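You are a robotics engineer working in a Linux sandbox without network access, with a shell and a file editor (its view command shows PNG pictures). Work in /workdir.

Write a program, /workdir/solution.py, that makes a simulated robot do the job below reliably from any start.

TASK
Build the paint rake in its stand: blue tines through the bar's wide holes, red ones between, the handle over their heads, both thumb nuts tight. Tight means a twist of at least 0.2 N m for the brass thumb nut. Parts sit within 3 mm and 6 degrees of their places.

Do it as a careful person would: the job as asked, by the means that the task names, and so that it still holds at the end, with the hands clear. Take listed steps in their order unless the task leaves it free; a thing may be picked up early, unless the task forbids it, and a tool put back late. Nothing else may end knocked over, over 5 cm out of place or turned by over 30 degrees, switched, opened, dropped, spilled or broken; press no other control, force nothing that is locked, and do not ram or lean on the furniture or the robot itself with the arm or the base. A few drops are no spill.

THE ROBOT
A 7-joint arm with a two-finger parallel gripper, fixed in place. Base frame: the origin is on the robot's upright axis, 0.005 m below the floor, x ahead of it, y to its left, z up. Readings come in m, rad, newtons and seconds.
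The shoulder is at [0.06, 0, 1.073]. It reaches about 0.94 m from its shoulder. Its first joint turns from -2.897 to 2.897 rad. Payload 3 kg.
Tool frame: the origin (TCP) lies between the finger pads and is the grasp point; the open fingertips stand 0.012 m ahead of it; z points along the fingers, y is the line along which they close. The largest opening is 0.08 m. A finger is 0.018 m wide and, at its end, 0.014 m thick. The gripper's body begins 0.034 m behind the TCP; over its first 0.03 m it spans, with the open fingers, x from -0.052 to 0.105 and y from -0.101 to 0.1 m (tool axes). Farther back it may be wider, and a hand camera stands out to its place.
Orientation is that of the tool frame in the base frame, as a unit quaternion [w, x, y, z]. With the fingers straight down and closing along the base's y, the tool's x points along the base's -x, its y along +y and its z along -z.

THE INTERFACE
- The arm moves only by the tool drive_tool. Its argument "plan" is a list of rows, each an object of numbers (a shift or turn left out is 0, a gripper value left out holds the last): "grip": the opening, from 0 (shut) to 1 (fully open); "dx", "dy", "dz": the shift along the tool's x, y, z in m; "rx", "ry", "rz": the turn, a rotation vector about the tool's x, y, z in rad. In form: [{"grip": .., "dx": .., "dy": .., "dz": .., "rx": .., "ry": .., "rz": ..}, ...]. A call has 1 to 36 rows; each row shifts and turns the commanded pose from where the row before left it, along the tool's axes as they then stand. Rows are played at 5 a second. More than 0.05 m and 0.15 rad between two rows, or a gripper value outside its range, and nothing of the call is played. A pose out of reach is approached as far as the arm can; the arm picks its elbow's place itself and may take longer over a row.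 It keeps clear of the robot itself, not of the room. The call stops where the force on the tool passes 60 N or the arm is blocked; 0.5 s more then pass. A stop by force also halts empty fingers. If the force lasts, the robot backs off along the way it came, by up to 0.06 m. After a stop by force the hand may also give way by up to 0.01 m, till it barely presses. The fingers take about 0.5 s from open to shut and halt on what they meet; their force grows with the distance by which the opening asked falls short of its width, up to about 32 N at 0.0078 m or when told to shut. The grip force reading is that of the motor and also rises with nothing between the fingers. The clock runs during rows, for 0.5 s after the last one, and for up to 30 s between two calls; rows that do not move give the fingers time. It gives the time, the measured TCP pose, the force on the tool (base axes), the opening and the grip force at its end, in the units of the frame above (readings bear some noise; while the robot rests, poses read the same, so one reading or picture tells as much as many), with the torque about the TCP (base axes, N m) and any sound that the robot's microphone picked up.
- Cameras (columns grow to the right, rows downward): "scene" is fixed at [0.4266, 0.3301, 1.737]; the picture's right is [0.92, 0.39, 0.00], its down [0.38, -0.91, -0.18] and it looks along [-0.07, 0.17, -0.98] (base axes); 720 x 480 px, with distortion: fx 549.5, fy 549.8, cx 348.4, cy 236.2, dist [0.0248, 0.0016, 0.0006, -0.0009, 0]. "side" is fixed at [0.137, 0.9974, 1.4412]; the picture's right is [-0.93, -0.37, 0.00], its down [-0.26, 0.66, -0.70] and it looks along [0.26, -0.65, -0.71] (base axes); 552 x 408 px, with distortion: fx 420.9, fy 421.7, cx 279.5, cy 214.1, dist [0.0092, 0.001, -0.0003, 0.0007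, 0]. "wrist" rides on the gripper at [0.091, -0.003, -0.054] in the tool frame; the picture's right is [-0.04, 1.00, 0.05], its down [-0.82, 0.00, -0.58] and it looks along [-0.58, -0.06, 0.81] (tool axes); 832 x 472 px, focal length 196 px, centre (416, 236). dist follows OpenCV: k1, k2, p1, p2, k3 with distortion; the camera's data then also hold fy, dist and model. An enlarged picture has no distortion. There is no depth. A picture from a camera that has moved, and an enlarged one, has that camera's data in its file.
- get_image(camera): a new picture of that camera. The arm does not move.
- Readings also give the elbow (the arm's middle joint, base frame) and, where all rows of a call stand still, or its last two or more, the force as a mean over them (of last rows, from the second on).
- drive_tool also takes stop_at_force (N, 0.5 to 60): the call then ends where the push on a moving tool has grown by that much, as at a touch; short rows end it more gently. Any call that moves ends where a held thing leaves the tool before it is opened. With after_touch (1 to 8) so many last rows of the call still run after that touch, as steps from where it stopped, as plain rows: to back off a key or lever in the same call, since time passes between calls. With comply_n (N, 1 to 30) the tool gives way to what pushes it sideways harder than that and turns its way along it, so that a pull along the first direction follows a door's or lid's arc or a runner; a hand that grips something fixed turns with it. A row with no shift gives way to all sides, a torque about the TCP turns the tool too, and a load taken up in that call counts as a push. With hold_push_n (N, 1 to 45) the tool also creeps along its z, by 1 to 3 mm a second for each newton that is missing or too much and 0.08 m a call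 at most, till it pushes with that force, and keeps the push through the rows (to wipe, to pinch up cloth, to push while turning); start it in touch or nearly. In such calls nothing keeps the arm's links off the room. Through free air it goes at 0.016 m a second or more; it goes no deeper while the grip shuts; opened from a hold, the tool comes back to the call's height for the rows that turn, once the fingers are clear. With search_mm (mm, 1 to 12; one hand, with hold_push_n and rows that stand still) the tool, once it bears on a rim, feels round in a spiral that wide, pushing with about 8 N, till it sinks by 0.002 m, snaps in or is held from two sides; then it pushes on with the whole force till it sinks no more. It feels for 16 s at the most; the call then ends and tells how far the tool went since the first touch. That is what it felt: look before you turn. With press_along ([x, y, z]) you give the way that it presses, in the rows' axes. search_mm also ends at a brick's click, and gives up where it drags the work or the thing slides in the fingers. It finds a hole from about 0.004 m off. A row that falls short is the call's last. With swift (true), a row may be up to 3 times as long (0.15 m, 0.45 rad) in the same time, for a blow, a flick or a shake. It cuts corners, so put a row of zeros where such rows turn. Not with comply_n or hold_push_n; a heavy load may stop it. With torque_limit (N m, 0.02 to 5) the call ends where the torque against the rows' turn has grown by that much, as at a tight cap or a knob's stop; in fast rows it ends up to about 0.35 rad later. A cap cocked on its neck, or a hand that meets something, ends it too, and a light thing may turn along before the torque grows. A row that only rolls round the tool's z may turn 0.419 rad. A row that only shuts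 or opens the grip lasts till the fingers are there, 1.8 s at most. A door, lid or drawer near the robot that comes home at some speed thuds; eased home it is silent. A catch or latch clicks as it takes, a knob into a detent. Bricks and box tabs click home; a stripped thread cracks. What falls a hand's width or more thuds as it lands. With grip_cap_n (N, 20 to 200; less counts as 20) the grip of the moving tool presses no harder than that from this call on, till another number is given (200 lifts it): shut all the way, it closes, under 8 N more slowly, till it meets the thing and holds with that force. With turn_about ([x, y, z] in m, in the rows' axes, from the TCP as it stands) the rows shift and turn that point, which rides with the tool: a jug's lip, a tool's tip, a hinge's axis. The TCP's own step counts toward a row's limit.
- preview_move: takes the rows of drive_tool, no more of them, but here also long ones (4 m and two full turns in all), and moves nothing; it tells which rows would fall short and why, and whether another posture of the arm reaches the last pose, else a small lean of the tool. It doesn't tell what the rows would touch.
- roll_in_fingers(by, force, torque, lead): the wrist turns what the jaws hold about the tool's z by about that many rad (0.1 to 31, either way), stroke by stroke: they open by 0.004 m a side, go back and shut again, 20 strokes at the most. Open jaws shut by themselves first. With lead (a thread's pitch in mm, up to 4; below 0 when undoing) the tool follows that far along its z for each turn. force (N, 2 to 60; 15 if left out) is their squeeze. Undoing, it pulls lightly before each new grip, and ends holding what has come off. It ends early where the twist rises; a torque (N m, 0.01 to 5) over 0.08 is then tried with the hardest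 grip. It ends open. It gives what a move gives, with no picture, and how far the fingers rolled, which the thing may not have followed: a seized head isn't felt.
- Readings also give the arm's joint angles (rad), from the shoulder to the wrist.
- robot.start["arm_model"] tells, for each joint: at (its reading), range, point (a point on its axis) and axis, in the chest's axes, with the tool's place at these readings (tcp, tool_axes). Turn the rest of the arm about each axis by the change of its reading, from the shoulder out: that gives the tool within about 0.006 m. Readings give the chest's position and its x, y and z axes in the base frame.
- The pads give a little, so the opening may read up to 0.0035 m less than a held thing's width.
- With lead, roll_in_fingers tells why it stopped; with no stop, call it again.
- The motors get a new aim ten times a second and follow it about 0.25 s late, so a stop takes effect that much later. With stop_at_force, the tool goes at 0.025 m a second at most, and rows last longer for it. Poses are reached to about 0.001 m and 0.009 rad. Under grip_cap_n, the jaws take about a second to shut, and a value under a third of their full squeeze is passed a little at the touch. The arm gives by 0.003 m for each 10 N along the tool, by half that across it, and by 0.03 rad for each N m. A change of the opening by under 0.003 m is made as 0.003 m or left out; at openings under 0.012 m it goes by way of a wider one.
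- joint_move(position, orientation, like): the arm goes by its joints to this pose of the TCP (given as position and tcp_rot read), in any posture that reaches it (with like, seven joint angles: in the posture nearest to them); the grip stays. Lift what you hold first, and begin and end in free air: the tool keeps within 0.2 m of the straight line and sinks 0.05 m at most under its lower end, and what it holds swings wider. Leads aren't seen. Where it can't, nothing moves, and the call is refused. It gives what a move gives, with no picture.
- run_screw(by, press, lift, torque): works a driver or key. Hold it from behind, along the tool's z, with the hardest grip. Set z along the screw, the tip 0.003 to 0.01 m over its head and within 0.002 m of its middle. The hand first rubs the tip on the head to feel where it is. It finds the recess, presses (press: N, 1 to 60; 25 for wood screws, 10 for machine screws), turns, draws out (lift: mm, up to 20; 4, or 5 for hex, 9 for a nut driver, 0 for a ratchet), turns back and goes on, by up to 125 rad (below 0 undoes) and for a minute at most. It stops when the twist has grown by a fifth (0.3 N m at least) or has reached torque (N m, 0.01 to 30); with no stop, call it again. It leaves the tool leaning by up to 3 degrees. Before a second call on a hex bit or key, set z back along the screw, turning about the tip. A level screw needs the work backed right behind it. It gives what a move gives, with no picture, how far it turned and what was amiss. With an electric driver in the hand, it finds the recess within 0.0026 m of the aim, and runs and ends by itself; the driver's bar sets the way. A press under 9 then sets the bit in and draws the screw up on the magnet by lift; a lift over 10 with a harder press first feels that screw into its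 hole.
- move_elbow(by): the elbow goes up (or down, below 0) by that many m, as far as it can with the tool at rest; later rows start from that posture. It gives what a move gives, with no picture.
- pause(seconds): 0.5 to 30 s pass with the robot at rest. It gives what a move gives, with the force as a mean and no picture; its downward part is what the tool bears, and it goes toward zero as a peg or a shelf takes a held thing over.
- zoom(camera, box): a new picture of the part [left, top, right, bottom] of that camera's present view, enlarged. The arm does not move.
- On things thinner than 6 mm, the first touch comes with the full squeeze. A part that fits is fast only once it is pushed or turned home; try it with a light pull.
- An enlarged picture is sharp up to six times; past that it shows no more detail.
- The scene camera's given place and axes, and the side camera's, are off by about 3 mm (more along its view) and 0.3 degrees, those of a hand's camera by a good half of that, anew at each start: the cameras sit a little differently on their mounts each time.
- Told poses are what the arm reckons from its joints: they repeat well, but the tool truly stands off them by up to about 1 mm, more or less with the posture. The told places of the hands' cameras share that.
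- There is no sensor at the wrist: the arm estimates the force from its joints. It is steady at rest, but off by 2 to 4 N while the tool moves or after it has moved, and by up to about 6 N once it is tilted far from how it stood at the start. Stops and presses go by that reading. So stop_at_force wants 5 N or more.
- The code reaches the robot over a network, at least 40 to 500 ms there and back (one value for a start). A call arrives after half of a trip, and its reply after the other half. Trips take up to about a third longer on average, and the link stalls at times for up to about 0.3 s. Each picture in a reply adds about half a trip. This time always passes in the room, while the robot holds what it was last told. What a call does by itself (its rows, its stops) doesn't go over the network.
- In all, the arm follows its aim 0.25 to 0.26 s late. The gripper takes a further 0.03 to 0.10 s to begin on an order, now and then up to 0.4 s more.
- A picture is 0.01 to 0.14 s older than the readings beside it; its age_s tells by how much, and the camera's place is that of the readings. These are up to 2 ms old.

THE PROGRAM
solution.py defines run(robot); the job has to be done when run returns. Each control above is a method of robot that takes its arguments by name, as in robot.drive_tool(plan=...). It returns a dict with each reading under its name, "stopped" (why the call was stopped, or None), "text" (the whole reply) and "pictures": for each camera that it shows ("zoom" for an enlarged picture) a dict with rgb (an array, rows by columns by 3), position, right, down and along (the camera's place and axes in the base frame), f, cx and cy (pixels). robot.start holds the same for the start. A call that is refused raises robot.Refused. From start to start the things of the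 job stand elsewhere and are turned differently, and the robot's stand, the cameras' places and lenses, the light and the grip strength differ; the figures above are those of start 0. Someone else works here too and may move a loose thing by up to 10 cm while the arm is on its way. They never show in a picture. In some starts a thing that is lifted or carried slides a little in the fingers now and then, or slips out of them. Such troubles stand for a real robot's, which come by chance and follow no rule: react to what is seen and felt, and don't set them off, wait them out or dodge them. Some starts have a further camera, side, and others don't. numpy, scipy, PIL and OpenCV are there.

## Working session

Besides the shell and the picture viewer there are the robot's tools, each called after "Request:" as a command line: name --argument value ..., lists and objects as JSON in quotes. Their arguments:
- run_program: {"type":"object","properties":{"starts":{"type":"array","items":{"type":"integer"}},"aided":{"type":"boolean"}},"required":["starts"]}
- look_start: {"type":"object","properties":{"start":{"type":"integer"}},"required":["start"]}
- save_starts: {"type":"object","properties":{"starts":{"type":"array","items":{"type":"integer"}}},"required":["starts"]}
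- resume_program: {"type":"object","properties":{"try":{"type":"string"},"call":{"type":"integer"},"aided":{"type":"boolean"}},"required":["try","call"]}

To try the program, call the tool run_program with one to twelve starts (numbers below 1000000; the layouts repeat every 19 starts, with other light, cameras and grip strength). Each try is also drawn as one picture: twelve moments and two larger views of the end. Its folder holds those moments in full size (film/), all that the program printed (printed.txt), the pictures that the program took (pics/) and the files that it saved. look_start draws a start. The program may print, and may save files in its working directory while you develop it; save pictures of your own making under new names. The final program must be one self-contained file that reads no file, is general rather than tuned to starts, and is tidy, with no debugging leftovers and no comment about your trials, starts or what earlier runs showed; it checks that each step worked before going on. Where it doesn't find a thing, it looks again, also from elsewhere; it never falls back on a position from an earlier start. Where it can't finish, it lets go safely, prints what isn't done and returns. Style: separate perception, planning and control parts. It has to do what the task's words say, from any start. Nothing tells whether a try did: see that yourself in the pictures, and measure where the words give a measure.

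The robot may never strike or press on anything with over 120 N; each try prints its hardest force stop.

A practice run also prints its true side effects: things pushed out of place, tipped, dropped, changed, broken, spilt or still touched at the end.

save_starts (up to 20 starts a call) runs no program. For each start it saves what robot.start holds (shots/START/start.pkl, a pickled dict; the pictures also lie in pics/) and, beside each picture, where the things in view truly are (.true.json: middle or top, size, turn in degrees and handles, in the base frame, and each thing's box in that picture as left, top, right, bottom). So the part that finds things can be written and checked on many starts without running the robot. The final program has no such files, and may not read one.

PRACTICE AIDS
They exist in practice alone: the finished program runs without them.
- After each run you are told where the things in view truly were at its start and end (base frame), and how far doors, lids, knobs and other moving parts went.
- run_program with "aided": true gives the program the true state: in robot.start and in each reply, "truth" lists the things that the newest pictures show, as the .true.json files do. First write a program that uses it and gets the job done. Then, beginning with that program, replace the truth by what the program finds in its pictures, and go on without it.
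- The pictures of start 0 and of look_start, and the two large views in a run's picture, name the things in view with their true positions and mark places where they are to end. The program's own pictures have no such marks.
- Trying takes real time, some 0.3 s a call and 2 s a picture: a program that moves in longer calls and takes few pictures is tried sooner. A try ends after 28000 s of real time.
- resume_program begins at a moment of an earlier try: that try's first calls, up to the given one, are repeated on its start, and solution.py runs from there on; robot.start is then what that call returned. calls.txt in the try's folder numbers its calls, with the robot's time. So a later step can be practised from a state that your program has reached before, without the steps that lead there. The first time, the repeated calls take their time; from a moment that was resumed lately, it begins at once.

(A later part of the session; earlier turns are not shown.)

Request:
run_program --starts '[45,46,47,48,49,50,51,52,53,54,55,56]' --aided true

```text
start 45: the program ran to its end; ended at 653 s after 436 calls; force stops 0; side effects: none; picture: runs/030_start45/film.png
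truly, at the start (base frame, m): grey rake stand middle [0.483, 0.457, 0.83], turned -41.0 degrees; rake bar middle [0.44, 0.333, 0.822], turned -50.0 degrees; broad blue tine middle [0.292, 0.595, 0.832], turned -162.0 degrees; fine red tine middle [0.272, 0.632, 0.832], turned -160.0 degrees; fine red tine middle [0.312, 0.558, 0.832], turned -96.0 degrees; fine red tine middle [0.332, 0.617, 0.832], turned 64.0 degrees; fine red tine middle [0.352, 0.58, 0.832], turned 41.0 degrees; broad blue tine middle [0.312, 0.654, 0.832], turned -64.0 degrees; rake handle middle [0.668, 0.153, 0.818], turned -45.0 degrees; brass thumb nut middle [0.688, 0.382, 0.804], turned -98.0 degrees; brass thumb nut middle [0.669, 0.26, 0.804], turned -107.0 degrees
truly, at the end (base frame, m): grey rake stand middle [0.482, 0.457, 0.83], turned -42.0 degrees; rake bar middle [0.482, 0.457, 0.88], turned -42.0 degrees; broad blue tine middle [0.428, 0.507, 0.853], turned 171.0 degrees; fine red tine middle [0.493, 0.448, 0.852], turned -163.0 degrees; fine red tine middle [0.449, 0.487, 0.853], turned -147.0 degrees; fine red tine middle [0.515, 0.429, 0.852], turned 57.0 degrees; fine red tine middle [0.471, 0.468, 0.853], turned 81.0 degrees; broad blue tine middle [0.537, 0.409, 0.852], turned -47.0 degrees; rake handle middle [0.483, 0.458, 0.903], turned -42.0 degrees; brass thumb nut middle [0.56, 0.388, 0.897], turned -169.0 degrees; brass thumb nut middle [0.404, 0.527, 0.898], turned 50.0 degrees; rubber dabber middle [0.543, 0.603, 0.84], turned -55.0 degrees; tine block middle [0.311, 0.605, 0.823], turned -62.0 degrees; teaspoon middle [0.459, 0.708, 0.808], turned -51.0 degrees; plastic paint spreader middle [0.617, 0.663, 0.805], turned -53.0 degrees; fork middle [0.504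, 0.714, 0.811], turned -55.0 degrees
The nuts held twists of 0.56 and 0.36 N m.
The rake is built and both nuts are tight.

start 46: the program ran to its end; ended at 600 s after 406 calls; force stops 0; side effects: none; picture: runs/030_start46/film.png
truly, at the start (base frame, m): grey rake stand middle [0.427, 0.474, 0.916], turned -41.0 degrees; rake bar middle [0.322, 0.437, 0.906], turned -38.0 degrees; broad blue tine middle [0.217, 0.642, 0.918], turned -174.0 degrees; fine red tine middle [0.186, 0.673, 0.918], turned -135.0 degrees; fine red tine middle [0.247, 0.611, 0.918], turned -47.0 degrees; fine red tine middle [0.251, 0.676, 0.918], turned 35.0 degrees; fine red tine middle [0.282, 0.645, 0.918], turned -119.0 degrees; broad blue tine middle [0.22, 0.707, 0.918], turned 135.0 degrees; rake handle middle [0.581, 0.17, 0.901], turned -41.0 degrees; brass thumb nut middle [0.603, 0.422, 0.886], turned -22.0 degrees; brass thumb nut middle [0.62, 0.286, 0.886], turned -39.0 degrees; white-tipped stir stick middle [0.619, 0.6, 0.946], turned 143.0 degrees; rubber dabber middle [0.441, 0.684, 0.928], turned -37.0 degrees; tine block middle [0.234, 0.659, 0.907], turned -45.0 degrees; white paint cup middle [0.634, 0.589, 0.926], turned -57.0 degrees
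truly, at the end (base frame, m): grey rake stand middle [0.427, 0.474, 0.916], turned -41.0 degrees; rake bar middle [0.427, 0.474, 0.972], turned -41.0 degrees; broad blue tine middle [0.37, 0.525, 0.941], turned 146.0 degrees; fine red tine middle [0.439, 0.464, 0.941], turned 171.0 degrees; fine red tine middle [0.393, 0.505, 0.941], turned -96.0 degrees; fine red tine middle [0.462, 0.445, 0.94], turned 37.0 degrees; fine red tine middle [0.416, 0.484, 0.941], turned -128.0 degrees; broad blue tine middle [0.485, 0.424, 0.94], turned 130.0 degrees; rake handle middle [0.427, 0.475, 0.997], turned -41.0 degrees; brass thumb nut middle [0.51, 0.402, 0.991], turned -109.0 degrees; brass thumb nut middle [0.345, 0.546, 0.992], turned -85.0 degrees; white-tipped stir stick middle [0.619, 0.6, 0.946], turned 143.0 degrees; rubber dabber middle [0.441, 0.684, 0.928], turned -37.0 degrees; white paint cup middle [0.634, 0.589, 0.926], turned -57.0 degrees; tine block middle [0.234, 0.66, 0.907], turned -47.0 degrees; teaspoon middle [0.333, 0.755, 0.89], turned -33.0 degrees
The nuts held twists of 0.47 and 0.65 N m.
The rake is built and both nuts are tight.

start 47: the program ran to its end; ended at 661 s after 446 calls; force stops 0; side effects: none; picture: runs/030_start47/film.png
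truly, at the start (base frame, m): grey rake stand middle [0.376, 0.548, 0.789], turned 129.0 degrees; rake bar middle [0.213, 0.505, 0.781], turned -30.0 degrees; broad blue tine middle [0.139, 0.71, 0.791], turned -39.0 degrees; fine red tine middle [0.113, 0.745, 0.791], turned 41.0 degrees; fine red tine middle [0.165, 0.674, 0.791], turned -84.0 degrees; fine red tine middle [0.178, 0.738, 0.791], turned 155.0 degrees; fine red tine middle [0.204, 0.703, 0.791], turned -60.0 degrees; broad blue tine middle [0.152, 0.774, 0.791], turned 83.0 degrees; rake handle middle [0.591, 0.282, 0.777], turned -21.0 degrees; brass thumb nut middle [0.567, 0.419, 0.764], turned 64.0 degrees; brass thumb nut middle [0.624, 0.385, 0.764], turned 12.0 degrees
truly, at the end (base frame, m): grey rake stand middle [0.376, 0.548, 0.789], turned 129.0 degrees; rake bar middle [0.376, 0.548, 0.836], turned -51.0 degrees; broad blue tine middle [0.328, 0.608, 0.81], turned -80.0 degrees; fine red tine middle [0.386, 0.536, 0.81], turned -10.0 degrees; fine red tine middle [0.347, 0.584, 0.81], turned -134.0 degrees; fine red tine middle [0.405, 0.512, 0.81], turned 156.0 degrees; fine red tine middle [0.366, 0.56, 0.81], turned -49.0 degrees; broad blue tine middle [0.424, 0.488, 0.81], turned 79.0 degrees; rake handle middle [0.376, 0.548, 0.858], turned -52.0 degrees; brass thumb nut middle [0.444, 0.461, 0.852], turned -50.0 degrees; brass thumb nut middle [0.307, 0.634, 0.853], turned -114.0 degrees; white-tipped stir stick middle [0.549, 0.65, 0.83], turned 146.0 degrees; white paint cup middle [0.566, 0.639, 0.809], turned -54.0 degrees; rubber dabber middle [0.378, 0.761, 0.798], turned -41.0 degrees; plastic paint spreader middle [0.43, 0.832, 0.764], turned -39.0 degrees; tine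 block middle [0.158, 0.724, 0.782], turned -54.0 degrees
The nuts held twists of 0.57 and 0.35 N m.
The rake is built and both nuts are tight.

start 48: the program ran to its end; ended at 650 s after 404 calls; force stops 0; side effects: none; picture: runs/030_start48/film.png
truly, at the start (base frame, m): grey rake stand middle [0.417, 0.479, 0.913], turned -38.0 degrees; rake bar middle [0.374, 0.355, 0.904], turned -30.0 degrees; broad blue tine middle [0.145, 0.556, 0.915], turned -172.0 degrees; fine red tine middle [0.102, 0.556, 0.915], turned 48.0 degrees; fine red tine middle [0.189, 0.556, 0.915], turned -104.0 degrees; fine red tine middle [0.146, 0.604, 0.915], turned 140.0 degrees; fine red tine middle [0.19, 0.604, 0.915], turned 114.0 degrees; broad blue tine middle [0.102, 0.604, 0.915], turned 4.0 degrees; rake handle middle [0.639, 0.229, 0.9], turned -31.0 degrees; brass thumb nut middle [0.577, 0.402, 0.886], turned -42.0 degrees; brass thumb nut middle [0.651, 0.385, 0.886], turned 38.0 degrees; tine block middle [0.146, 0.58, 0.905], turned 0.0 degrees
truly, at the end (base frame, m): grey rake stand middle [0.417, 0.479, 0.913], turned -38.0 degrees; rake bar middle [0.417, 0.479, 0.964], turned -38.0 degrees; broad blue tine middle [0.357, 0.527, 0.935], turned -173.0 degrees; fine red tine middle [0.381, 0.508, 0.935], turned 63.0 degrees; fine red tine middle [0.405, 0.489, 0.935], turned -95.0 degrees; fine red tine middle [0.429, 0.47, 0.935], turned 130.0 degrees; fine red tine middle [0.453, 0.45, 0.935], turned 107.0 degrees; broad blue tine middle [0.477, 0.431, 0.935], turned -9.0 degrees; rake handle middle [0.417, 0.479, 0.987], turned -38.0 degrees; brass thumb nut middle [0.33, 0.547, 0.982], turned -148.0 degrees; brass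 thumb nut middle [0.503, 0.411, 0.982], turned -119.0 degrees; rubber dabber middle [0.407, 0.68, 0.926], turned -46.0 degrees; white-tipped stir stick middle [0.671, 0.519, 0.947], turned -147.0 degrees; white paint cup middle [0.687, 0.528, 0.927], turned 13.0 degrees; plastic paint spreader middle [0.472, 0.752, 0.887], turned -44.0 degrees; fork middle [0.344, 0.792, 0.893], turned -46.0 degrees
The nuts held twists of 0.49 and 0.43 N m.
The rake is built and both nuts are tight.

start 49: the program ran to its end; ended at 659 s after 472 calls; force stops 0; side effects: none; picture: runs/030_start49/film.png
truly, at the start (base frame, m): grey rake stand middle [0.547, 0.351, 0.83], turned -42.0 degrees; rake bar middle [0.393, 0.306, 0.822], turned -62.0 degrees; broad blue tine middle [0.304, 0.491, 0.831], turned 0.0 degrees; fine red tine middle [0.283, 0.524, 0.831], turned -3.0 degrees; fine red tine middle [0.324, 0.457, 0.831], turned 19.0 degrees; fine red tine middle [0.34, 0.513, 0.831], turned 23.0 degrees; fine red tine middle [0.361, 0.48, 0.831], turned 1.0 degrees; broad blue tine middle [0.32, 0.547, 0.831], turned -8.0 degrees; rake handle middle [0.593, 0.081, 0.818], turned -44.0 degrees; brass thumb nut middle [0.497, 0.248, 0.806], turned -47.0 degrees; brass thumb nut middle [0.623, 0.151, 0.806], turned -79.0 degrees; tine block middle [0.322, 0.502, 0.823], turned -58.0 degrees; rubber dabber middle [0.539, 0.526, 0.842], turned -97.0 degrees; white-tipped stir stick middle [0.757, 0.299, 0.86], turned 149.0 degrees; plastic paint spreader middle [0.616, 0.522, 0.807], turned -95.0 degrees; tall clear cup middle [0.753, 0.395, 0.857], turned -113.0 degrees
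truly, at the end (base frame, m): grey rake stand middle [0.547, 0.351, 0.83], turned -42.0 degrees; rake bar middle [0.548, 0.35, 0.874], turned -43.0 degrees; broad blue tine middle [0.496, 0.397, 0.849], turned -21.0 degrees; fine red tine middle [0.557, 0.341, 0.849], turned -43.0 degrees; fine red tine middle [0.517, 0.379, 0.849], turned -32.0 degrees; fine red tine middle [0.578, 0.323, 0.849], turned 23.0 degrees; fine red tine middle [0.537, 0.36, 0.849], turned 13.0 degrees; broad blue tine middle [0.599, 0.304, 0.849], turned -8.0 degrees; rake handle middle [0.548, 0.351, 0.895], turned -43.0 degrees; brass thumb nut middle [0.62, 0.283, 0.89], turned 152.0 degrees; brass thumb nut middle [0.475, 0.417, 0.89], turned -65.0 degrees; tall clear cup middle [0.753, 0.395, 0.857], turned -113.0 degrees; rubber dabber middle [0.539, 0.526, 0.842], turned -97.0 degrees; white-tipped stir stick middle [0.757, 0.299, 0.86], turned 149.0 degrees; plastic paint spreader middle [0.616, 0.522, 0.807], turned -95.0 degrees; white paint cup middle [0.771, 0.29, 0.842], turned -51.0 degrees
tine 2 (red): a move was cut short (stopped in row 4: the held thing left the tool; the commanded pose is now the measured one)
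The nuts held twists of 0.38 and 0.42 N m.
The rake is built and both nuts are tight.

start 50: the program ran to its end; ended at 861 s after 437 calls; force stops 0; side effects: rake nut on the floor; picture: runs/030_start50/film.png
truly, at the start (base frame, m): grey rake stand middle [0.499, 0.602, 0.817], turned -39.0 degrees; rake bar middle [0.484, 0.467, 0.809], turned -27.0 degrees; broad blue tine middle [0.277, 0.674, 0.819], turned -31.0 degrees; fine red tine middle [0.258, 0.705, 0.819], turned -27.0 degrees; fine red tine middle [0.296, 0.643, 0.819], turned 165.0 degrees; fine red tine middle [0.311, 0.695, 0.819], turned -171.0 degrees; fine red tine middle [0.33, 0.664, 0.819], turned -67.0 degrees; broad blue tine middle [0.292, 0.726, 0.819], turned 43.0 degrees; rake handle middle [0.729, 0.354, 0.805], turned -52.0 degrees; brass thumb nut middle [0.712, 0.529, 0.791], turned 7.0 degrees; brass thumb nut middle [0.789, 0.477, 0.791], turned -46.0 degrees
truly, at the end (base frame, m): 
the first nut: a move was cut short (stopped in row 8: the held thing left the tool; the commanded pose is now the measured one)
the first nut: the nut is not on its stud
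the first nut: the nut is not on its stud
the second nut: the part is no longer where it was
the second nut: a move was cut short (stopped in row 4: the held thing left the tool; the commanded pose is now the measured one)
the second nut: a move was cut short (None)
the second nut: a move was cut short (None)
the second nut: a move was cut short (None)
the second nut: a move was cut short (None)
the second nut: a move was cut short (None)
the second nut: a move was cut short (None)
Not done: the second nut, tightening the nuts, the last check

start 51: the program ran to its end; ended at 751 s after 477 calls; force stops 0; side effects: none; picture: runs/030_start51/film.png
truly, at the start (base frame, m): grey rake stand middle [0.345, 0.649, 0.716], turned -45.0 degrees; rake bar middle [0.278, 0.558, 0.709], turned -27.0 degrees; broad blue tine middle [0.123, 0.717, 0.717], turned -37.0 degrees; fine red tine middle [0.097, 0.742, 0.717], turned 85.0 degrees; fine red tine middle [0.148, 0.691, 0.717], turned -116.0 degrees; fine red tine middle [0.151, 0.745, 0.717], turned -32.0 degrees; fine red tine middle [0.176, 0.72, 0.717], turned 80.0 degrees; broad blue tine middle [0.125, 0.771, 0.717], turned -173.0 degrees; rake handle middle [0.498, 0.458, 0.705], turned -31.0 degrees; brass thumb nut middle [0.533, 0.601, 0.695], turned -49.0 degrees; brass thumb nut middle [0.481, 0.554, 0.695], turned -84.0 degrees
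truly, at the end (base frame, m): grey rake stand middle [0.345, 0.649, 0.716], turned -45.0 degrees; rake bar middle [0.345, 0.65, 0.755], turned -46.0 degrees; broad blue tine middle [0.301, 0.695, 0.733], turned -37.0 degrees; fine red tine middle [0.354, 0.641, 0.733], turned 14.0 degrees; fine red tine middle [0.318, 0.677, 0.733], turned -50.0 degrees; fine red tine middle [0.371, 0.623, 0.733], turned -35.0 degrees; fine red tine middle [0.336, 0.659, 0.733], turned 79.0 degrees; broad blue tine middle [0.389, 0.604, 0.733], turned -173.0 degrees; rake handle middle [0.346, 0.65, 0.774], turned -46.0 degrees; brass thumb nut middle [0.282, 0.715, 0.77], turned 13.0 degrees; brass thumb nut middle [0.408, 0.585, 0.769], turned -138.0 degrees; white-tipped stir stick middle [0.519, 0.759, 0.756], turned -167.0 degrees; white paint cup middle [0.536, 0.763, 0.736], turned -7.0 degrees; rubber dabber middle [0.355, 0.861, 0.728], turned -33.0 degrees; tine block middle [0.136, 0.731, 0.71], turned -45.0 degrees; teaspoon middle [0.252, 0.919, 0.698], turned -29.0 degrees
The nuts held twists of 0.44 and 0.41 N m.
The rake is built and both nuts are tight.

start 52: the program ran to its end; ended at 767 s after 478 calls; force stops 0; side effects: none; picture: runs/030_start52/film.png
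truly, at the start (base frame, m): grey rake stand middle [0.701, 0.316, 0.951], turned -68.0 degrees; rake bar middle [0.581, 0.252, 0.942], turned -55.0 degrees; broad blue tine middle [0.55, 0.512, 0.953], turned -175.0 degrees; fine red tine middle [0.517, 0.538, 0.953], turned 109.0 degrees; fine red tine middle [0.582, 0.485, 0.953], turned 106.0 degrees; fine red tine middle [0.578, 0.547, 0.953], turned -74.0 degrees; fine red tine middle [0.611, 0.521, 0.953], turned 66.0 degrees; broad blue tine middle [0.546, 0.573, 0.953], turned 105.0 degrees; rake handle middle [0.82, 0.001, 0.937], turned -38.0 degrees; brass thumb nut middle [0.847, 0.187, 0.921], turned -44.0 degrees; brass thumb nut middle [0.891, 0.118, 0.921], turned -75.0 degrees; tine block middle [0.564, 0.529, 0.943], turned -39.0 degrees
truly, at the end (base frame, m): grey rake stand middle [0.701, 0.317, 0.951], turned -68.0 degrees; rake bar middle [0.701, 0.318, 1.007], turned -68.0 degrees; broad blue tine middle [0.673, 0.386, 0.976], turned -170.0 degrees; fine red tine middle [0.685, 0.359, 0.976], turned 142.0 degrees; fine red tine middle [0.695, 0.332, 0.976], turned 138.0 degrees; fine red tine middle [0.706, 0.305, 0.976], turned -80.0 degrees; fine red tine middle [0.717, 0.278, 0.976], turned 79.0 degrees; broad blue tine middle [0.728, 0.251, 0.976], turned 102.0 degrees; rake handle middle [0.701, 0.319, 1.033], turned 112.0 degrees; brass thumb nut middle [0.739, 0.221, 1.027], turned 30.0 degrees; brass thumb nut middle [0.662, 0.414, 1.027], turned 151.0 degrees; white-tipped stir stick middle [0.921, 0.353, 0.99], turned 166.0 degrees; rubber dabber middle [0.805, 0.485, 0.96], turned -49.0 degrees; white paint cup middle [0.94, 0.348, 0.967], turned -34.0 degrees; teaspoon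 middle [0.709, 0.583, 0.926], turned -45.0 degrees; tine block middle [0.559, 0.53, 0.943], turned -40.0 degrees
The nuts held twists of 0.63 and 0.51 N m.
The rake is built and both nuts are tight.

start 53: the program ran to its end; ended at 890 s after 482 calls; force stops 0; side effects: none; picture: runs/030_start53/film.png
truly, at the start (base frame, m): grey rake stand middle [0.6, 0.527, 0.749], turned -14.0 degrees; rake bar middle [0.446, 0.485, 0.741], turned -33.0 degrees; broad blue tine middle [0.38, 0.667, 0.751], turned 47.0 degrees; fine red tine middle [0.351, 0.695, 0.751], turned 27.0 degrees; fine red tine middle [0.409, 0.638, 0.751], turned -63.0 degrees; fine red tine middle [0.411, 0.698, 0.751], turned -59.0 degrees; fine red tine middle [0.44, 0.67, 0.751], turned 15.0 degrees; broad blue tine middle [0.382, 0.727, 0.751], turned -121.0 degrees; rake handle middle [0.731, 0.285, 0.738], turned -29.0 degrees; brass thumb nut middle [0.794, 0.453, 0.725], turned -9.0 degrees; brass thumb nut middle [0.826, 0.403, 0.725], turned -177.0 degrees
truly, at the end (base frame, m): grey rake stand middle [0.588, 0.516, 0.749], turned -15.0 degrees; rake bar middle [0.588, 0.516, 0.793], turned -15.0 degrees; broad blue tine middle [0.519, 0.535, 0.769], turned 42.0 degrees; fine red tine middle [0.575, 0.519, 0.769], turned -4.0 degrees; fine red tine middle [0.547, 0.527, 0.769], turned -93.0 degrees; fine red tine middle [0.629, 0.504, 0.768], turned -50.0 degrees; fine red tine middle [0.602, 0.513, 0.769], turned 20.0 degrees; broad blue tine middle [0.657, 0.498, 0.768], turned -115.0 degrees; rake handle middle [0.589, 0.516, 0.814], turned -15.0 degrees; brass thumb nut middle [0.49, 0.542, 0.809], turned 36.0 degrees; brass thumb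 nut middle [0.687, 0.489, 0.808], turned -141.0 degrees; white-tipped stir stick middle [0.765, 0.594, 0.784], turned 156.0 degrees; rubber dabber middle [0.545, 0.664, 0.757], turned -73.0 degrees; white paint cup middle [0.78, 0.587, 0.765], turned -43.0 degrees; plastic paint spreader middle [0.628, 0.696, 0.726], turned -71.0 degrees; fork middle [0.544, 0.773, 0.731], turned -73.0 degrees
The nuts held twists of 0.40 and 0.40 N m.
The rake is built and both nuts are tight.

start 54: the program ran to its end; ended at 730 s after 443 calls; force stops 0; side effects: none; picture: runs/030_start54/film.png
truly, at the start (base frame, m): grey rake stand middle [0.594, 0.247, 0.817], turned -66.0 degrees; rake bar middle [0.485, 0.236, 0.809], turned -63.0 degrees; broad blue tine middle [0.458, 0.507, 0.819], turned -70.0 degrees; fine red tine middle [0.432, 0.538, 0.819], turned 46.0 degrees; fine red tine middle [0.485, 0.475, 0.819], turned 20.0 degrees; fine red tine middle [0.493, 0.536, 0.819], turned -177.0 degrees; fine red tine middle [0.52, 0.504, 0.819], turned -43.0 degrees; broad blue tine middle [0.466, 0.567, 0.819], turned 139.0 degrees; rake handle middle [0.648, 0.008, 0.805], turned -55.0 degrees; brass thumb nut middle [0.74, 0.114, 0.792], turned -24.0 degrees; brass thumb nut middle [0.712, 0.212, 0.792], turned -66.0 degrees; tine block middle [0.476, 0.521, 0.81], turned -50.0 degrees
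truly, at the end (base frame, m): grey rake stand middle [0.594, 0.247, 0.817], turned -66.0 degrees; rake bar middle [0.594, 0.248, 0.864], turned -66.0 degrees; broad blue tine middle [0.565, 0.314, 0.838], turned -53.0 degrees; fine red tine middle [0.589, 0.261, 0.838], turned 83.0 degrees; fine red tine middle [0.577, 0.288, 0.838], turned 59.0 degrees; fine red tine middle [0.612, 0.208, 0.838], turned -179.0 degrees; fine red tine middle [0.6, 0.235, 0.838], turned -43.0 degrees; broad blue tine middle [0.624, 0.182, 0.838], turned 140.0 degrees; rake handle middle [0.595, 0.249, 0.886], turned -66.0 degrees; brass thumb nut middle [0.636, 0.154, 0.881], turned -12.0 degrees; brass thumb nut middle [0.552, 0.342, 0.881], turned 110.0 degrees; white-tipped stir stick middle [0.833, 0.349, 0.852], turned 97.0 degrees; white paint cup middle [0.835, 0.332, 0.832], turned -103.0 degrees; rubber dabber middle [0.716, 0.478, 0.829], turned -42.0 degrees; tine block middle [0.475, 0.521, 0.81], turned -50.0 degrees; teaspoon middle [0.612, 0.562, 0.796], turned -38.0 degrees
The nuts held twists of 0.87 and 0.66 N m.
The rake is built and both nuts are tight.

start 55: the program ran to its end; ended at 890 s after 505 calls; force stops 0; side effects: none; picture: runs/030_start55/film.png
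truly, at the start (base frame, m): grey rake stand middle [0.572, 0.514, 0.829], turned -36.0 degrees; rake bar middle [0.39, 0.499, 0.821], turned -43.0 degrees; broad blue tine middle [0.344, 0.657, 0.831], turned 156.0 degrees; fine red tine middle [0.319, 0.69, 0.831], turned -171.0 degrees; fine red tine middle [0.368, 0.623, 0.831], turned -139.0 degrees; fine red tine middle [0.381, 0.684, 0.831], turned 129.0 degrees; fine red tine middle [0.405, 0.65, 0.831], turned -137.0 degrees; broad blue tine middle [0.356, 0.717, 0.831], turned -30.0 degrees; rake handle middle [0.69, 0.227, 0.817], turned -30.0 degrees; brass thumb nut middle [0.733, 0.382, 0.803], turned 108.0 degrees; brass thumb nut middle [0.685, 0.354, 0.803], turned -67.0 degrees
truly, at the end (base frame, m): grey rake stand middle [0.577, 0.52, 0.829], turned -41.0 degrees; rake bar middle [0.577, 0.52, 0.877], turned -41.0 degrees; broad blue tine middle [0.522, 0.568, 0.85], turned 128.0 degrees; fine red tine middle [0.588, 0.51, 0.85], turned 148.0 degrees; fine red tine middle [0.544, 0.548, 0.85], turned 174.0 degrees; fine red tine middle [0.609, 0.491, 0.85], turned 128.0 degrees; fine red tine middle [0.566, 0.529, 0.85], turned -112.0 degrees; broad blue tine middle [0.631, 0.471, 0.85], turned -33.0 degrees; rake handle middle [0.577, 0.52, 0.9], turned -41.0 degrees; brass thumb nut middle [0.655, 0.451, 0.894], turned 77.0 degrees; brass thumb nut middle [0.499, 0.588, 0.895], turned 179.0 degrees; white-tipped stir stick middle [0.719, 0.559, 0.865], turned 157.0 degrees; white paint cup middle [0.736, 0.552, 0.844], turned -43.0 degrees; rubber dabber middle [0.573, 0.662, 0.836], turned -49.0 degrees; plastic paint spreader middle [0.64, 0.728, 0.804], turned -47.0 degrees; tall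 clear cup middle [0.826, 0.63, 0.855], turned -99.0 degrees
The nuts held twists of 0.61 and 0.48 N m.
The rake is built and both nuts are tight.

start 56: the program ran to its end; ended at 688 s after 477 calls; force stops 0; side effects: none; picture: runs/030_start56/film.png
truly, at the start (base frame, m): grey rake stand middle [0.366, 0.473, 0.798], turned -36.0 degrees; rake bar middle [0.318, 0.381, 0.79], turned -46.0 degrees; broad blue tine middle [0.243, 0.619, 0.8], turned -85.0 degrees; fine red tine middle [0.218, 0.645, 0.8], turned -34.0 degrees; fine red tine middle [0.267, 0.594, 0.8], turned 19.0 degrees; fine red tine middle [0.271, 0.646, 0.8], turned 16.0 degrees; fine red tine middle [0.295, 0.621, 0.8], turned -158.0 degrees; broad blue tine middle [0.246, 0.672, 0.8], turned -100.0 degrees; rake handle middle [0.508, 0.209, 0.785], turned -49.0 degrees; brass thumb nut middle [0.512, 0.317, 0.772], turned -101.0 degrees; brass thumb nut middle [0.538, 0.402, 0.772], turned -49.0 degrees; tine block middle [0.257, 0.633, 0.791], turned -46.0 degrees
truly, at the end (base frame, m): grey rake stand middle [0.366, 0.473, 0.798], turned -36.0 degrees; rake bar middle [0.366, 0.472, 0.847], turned -36.0 degrees; broad blue tine middle [0.317, 0.508, 0.82], turned -114.0 degrees; fine red tine middle [0.356, 0.479, 0.82], turned -92.0 degrees; fine red tine middle [0.337, 0.494, 0.82], turned 103.0 degrees; fine red tine middle [0.397, 0.451, 0.82], turned 21.0 degrees; fine red tine middle [0.377, 0.465, 0.82], turned -161.0 degrees; broad blue tine middle [0.416, 0.436, 0.82], turned -93.0 degrees; rake handle middle [0.367, 0.472, 0.87], turned -36.0 degrees; brass thumb nut middle [0.295, 0.524, 0.864], turned -3.0 degrees; brass thumb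 nut middle [0.438, 0.421, 0.864], turned 124.0 degrees; white-tipped stir stick middle [0.587, 0.515, 0.832], turned 161.0 degrees; rubber dabber middle [0.451, 0.643, 0.803], turned -48.0 degrees; tine block middle [0.257, 0.633, 0.791], turned -46.0 degrees; white paint cup middle [0.604, 0.509, 0.812], turned -39.0 degrees; teaspoon middle [0.363, 0.728, 0.775], turned -44.0 degrees
The nuts held twists of 0.55 and 0.56 N m.
The rake is built and both nuts are tight.
```

```bash
cd /workdir && ls && wc -l src/* && cat build.sh && cat lg.sh && ./lg.sh 030_50 | tail -80
```

```text
build.sh
dev
dump.py
dump.txt
lg.sh
mont.py
pics
resume.py
runs
shots
show.py
solution.py
src
start0
v
    88 src/10_geometry.py
   235 src/20_shapes.py
   173 src/30_fit.py
   242 src/40_detect.py
   115 src/45_measure.py
   329 src/50_planning.py
   189 src/60_control.py
   252 src/65_bench.py
   490 src/70_job.py
  2113 total
#!/bin/bash
# build.sh dev [extra files] | final
cd /workdir
if [ "$1" = final ]; then cat src/*.py | grep -vE '^\s*trace\(' > solution.py
else shift; cat src/*.py "$@" dev/tracer.py > solution.py; fi
python3 -c "import ast;ast.parse(open('/workdir/solution.py').read())"
#!/bin/bash
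# lg.sh RUN [pattern] : the log without calls
f=$(ls -d /workdir/runs/${1/_/_start})/log.txt
grep -vE '^  #|^  truth|^      moved|^    settle|sighting|  scan' $f | grep -E "${2:-.}" | cut -c1-${W:-230}
      option <[414.2  524.96 797.52] [  77.69 -162.37   -0.  ]> 37.26 stretch 549.56 room 44.75 cost 0.00
  last look [pic 75 rec 92] <nut [411.18 526.71 784.52] yaw 20.50 tilt 0.0 sup 0.07> [-3.03  1.76  0.  ] 0.00
TROUBLE the second nut the part is no longer where it was
AGAIN the second nut at call 336 real 545 cpu 28
  track stand [pic 76 rec 93] <stand [498.94 602.19 784.39] yaw 141.29 tilt 0.0 sup 0.78>
  track bar [pic 76 rec 94] <bar [498.68 602.14 840.89] yaw 141.14 tilt 0.0 sup 0.91> [ 0.   -0.02 -0.1 ]
  nut on stud [pic 77 rec 95] <nut [428.26 659.53 877.02] yaw 141.14 tilt 0.0 sup 0.22> gap 0.86 [-0.   -0.27 41.02]
  candidates nut [pic 78 rec 96]
inspect nut [pic 78 rec 97] None <nut [414.2  524.96 784.52] yaw 20.50 tilt 0.0 sup 0.97>
  candidates nut [pic 79 rec 98] <nut [274.5  869.94 792.39] yaw -167.66 tilt 88.4 sup 0.78> <nut [430.61 451.86 803.53] yaw 175.76 tilt 4.0 sup 0.60>
  candidates nut [pic 80 rec 99]
inspect nut [pic 80 rec 100] None <nut [274.5  869.94 792.39] yaw -167.66 tilt 88.4 sup 0.78>
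  candidates nut [pic 81 rec 101] <nut [437.05 453.21 784.16] yaw 168.91 tilt 0.0 sup 0.99>
inspect nut [pic 81 rec 102] <nut [437.05 453.21 784.16] yaw 168.91 tilt 0.0 sup 0.99>
      option <[436.81 452.95 797.75] [  77.69 -162.37   -0.  ]> 37.26 stretch 505.81 room 86.36 cost 0.00
  last look [pic 82 rec 103] <nut [436.61 452.5  784.7 ] yaw 168.91 tilt 0.0 sup 0.98> [-0.2  -0.45 -0.05] 0.00
TROUBLE the second nut a move was cut short (stopped in row 4: the held thing left the tool; the commanded pose is now the measured one)
AGAIN the second nut at call 358 real 574 cpu 33
  track stand [pic 83 rec 104] <stand [499.03 602.09 784.51] yaw 141.28 tilt 0.0 sup 0.78>
  track bar [pic 83 rec 105] <bar [498.7  602.07 840.98] yaw 141.12 tilt 0.0 sup 0.87> [-0.07  0.04  0.09]
  nut on stud [pic 84 rec 106] <nut [427.91 659.4  877.25] yaw 141.12 tilt 0.0 sup 0.24> gap 1.00 [-0.14 -0.44 40.94]
  candidates nut [pic 85 rec 107]
inspect nut [pic 85 rec 108] None <nut [437.18 452.99 784.16] yaw 51.44 tilt 0.0 sup 0.00>
  candidates nut [pic 86 rec 109] <nut [373.58 471.81 803.26] yaw 59.03 tilt 107.1 sup 0.73> <nut [289.69 688.47 798.54] yaw 26.65 tilt 110.3 sup 0.51>
  candidates nut [pic 87 rec 110] <nut [307.13 462.95 795.9 ] yaw 13.31 tilt 90.4 sup 0.75>
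inspect nut [pic 87 rec 111] <nut [307.13 462.95 795.9 ] yaw 13.31 tilt 90.4 sup 0.75>
  two views [pic 87 rec 112] <nut [307.03 473.93 771.67] yaw 26.74 tilt 90.2 sup 0.44> -24.16
  two views [pic 88 rec 113] <nut [307.03 473.93 771.67] yaw 26.74 tilt 90.2 sup 0.44>
  candidates nut [pic 89 rec 114] <nut [254.98 710.85 833.31] yaw 31.48 tilt 113.8 sup 0.73>
inspect nut [pic 89 rec 115] <nut [254.98 710.85 833.31] yaw 31.48 tilt 113.8 sup 0.73>
  two views [pic 89 rec 116] <nut [253.81 708.83 837.96] yaw 31.47 tilt 113.8 sup 0.50> 37.72
  two views [pic 90 rec 117] <nut [253.81 708.83 837.96] yaw 31.47 tilt 113.8 sup 0.50>
  candidates nut [pic 91 rec 118] <nut [413.27 272.19 840.86] yaw 155.51 tilt 88.3 sup 0.78> <nut [538.46 549.22 900.37] yaw 52.53 tilt 84.0 sup 0.49>
  candidates nut [pic 92 rec 119]
inspect nut [pic 92 rec 120] None <nut [413.27 272.19 840.86] yaw 155.51 tilt 88.3 sup 0.78>
  candidates nut [pic 93 rec 121] <nut [745.11 580.21 797.27] yaw -34.86 tilt 116.9 sup 0.54>
inspect nut [pic 93 rec 122] <nut [745.11 580.21 797.27] yaw -34.86 tilt 116.9 sup 0.54>
  two views [pic 93 rec 123] <nut [745.49 579.63 799.49] yaw -33.85 tilt 122.5 sup 0.27> -1.72
  two views [pic 94 rec 124] <nut [745.49 579.63 799.49] yaw -33.85 tilt 122.5 sup 0.27>
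  candidates nut [pic 95 rec 125] <nut [457.08 636.66 881.64] yaw -174.61 tilt 75.7 sup 0.47>
  candidates nut [pic 96 rec 126]
inspect nut [pic 96 rec 127] None <nut [457.08 636.66 881.64] yaw -174.61 tilt 75.7 sup 0.47>
  candidates nut [pic 97 rec 128] <nut [488.08 416.5  889.98] yaw 55.13 tilt 87.5 sup 0.47> <nut [380.92 656.28 797.15] yaw 23.76 tilt 103.5 sup 0.46>
  candidates nut [pic 98 rec 129]
inspect nut [pic 98 rec 130] None <nut [488.08 416.5  889.98] yaw 55.13 tilt 87.5 sup 0.47>
  candidates nut [pic 99 rec 131] <nut [346.04 674.59 802.32] yaw 118.45 tilt 63.4 sup 0.48> <nut [458.51 679.52 793.37] yaw -41.09 tilt 89.7 sup 0.48>
inspect nut [pic 99 rec 132] <nut [346.04 674.59 802.32] yaw 118.45 tilt 63.4 sup 0.48> <nut [458.51 679.52 793.37] yaw -41.09 tilt 89.7 sup 0.48>
  two views [pic 99 rec 133] <nut [347.7  679.89 795.03] yaw 118.46 tilt 63.4 sup 0.43> 2.24
  two views [pic 100 rec 134] <nut [347.7  679.89 795.03] yaw 118.46 tilt 63.4 sup 0.43>
  candidates nut [pic 101 rec 135] <nut [666.77 344.29 813.19] yaw 22.33 tilt 101.3 sup 0.57>
  candidates nut [pic 102 rec 136]
inspect nut [pic 102 rec 137] None <nut [666.77 344.29 813.19] yaw 22.33 tilt 101.3 sup 0.57>
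  candidates nut [pic 103 rec 138] <nut [579.77 538.82 908.97] yaw 141.22 tilt 100.1 sup 0.85> <nut [616.71 612.21 891.32] yaw 151.09 tilt 99.9 sup 0.84>
  candidates nut [pic 104 rec 139] <nut [603.27 544.18 841.9 ] yaw -34.90 tilt 91.7 sup 0.55>
inspect nut [pic 104 rec 140] <nut [603.27 544.18 841.9 ] yaw -34.90 tilt 91.7 sup 0.55>
  two views [pic 104 rec 141] <nut [595.78 537.98 854.5 ] yaw 132.10 tilt 87.1 sup 0.55> 58.93
  two views [pic 105 rec 142] <nut [595.78 537.98 854.5 ] yaw 132.10 tilt 87.1 sup 0.55>
  candidates nut [pic 106 rec 143] <nut [699.65 564.39 866.55] yaw 58.73 tilt 119.4 sup 0.68>
inspect nut [pic 106 rec 144] <nut [699.65 564.39 866.55] yaw 58.73 tilt 119.4 sup 0.68>
  two views [pic 106 rec 145] <nut [716.54 570.5  841.95] yaw 58.73 tilt 119.5 sup 0.64> 41.03
  two views [pic 107 rec 146] <nut [716.54 570.5  841.95] yaw 58.73 tilt 119.5 sup 0.64>
  candidates nut [pic 108 rec 147]
  candidates nut [pic 109 rec 148] <nut [615.64 610.29 890.06] yaw 150.90 tilt 100.1 sup 0.83> <nut [  89.54 -260.53  797.83] yaw -141.10 tilt 77.8 sup 0.53>
  candidates nut [pic 110 rec 149] <nut [726.1  573.53 828.76] yaw 73.11 tilt 119.3 sup 0.74>
inspect nut [pic 110 rec 150] <nut [726.1  573.53 828.76] yaw 73.11 tilt 119.3 sup 0.74>
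  two views [pic 110 rec 151] <nut [739.7  584.36 799.81] yaw 73.20 tilt 119.2 sup 0.38> -1.08
  two views [pic 111 rec 152] <nut [739.7  584.36 799.81] yaw 73.20 tilt 119.2 sup 0.38>
TROUBLE the second nut a move was cut short (None)
AGAIN the second nut at call 421 real 670 cpu 61
TROUBLE the second nut a move was cut short (None)
AGAIN the second nut at call 424 real 672 cpu 61
TROUBLE the second nut a move was cut short (None)
AGAIN the second nut at call 427 real 674 cpu 61
TROUBLE the second nut a move was cut short (None)
AGAIN the second nut at call 430 real 676 cpu 61
TROUBLE the second nut a move was cut short (None)
AGAIN the second nut at call 433 real 677 cpu 61
TROUBLE the second nut a move was cut short (None)
AGAIN the second nut at call 436 real 679 cpu 61
END real 679.80 pics 112
```

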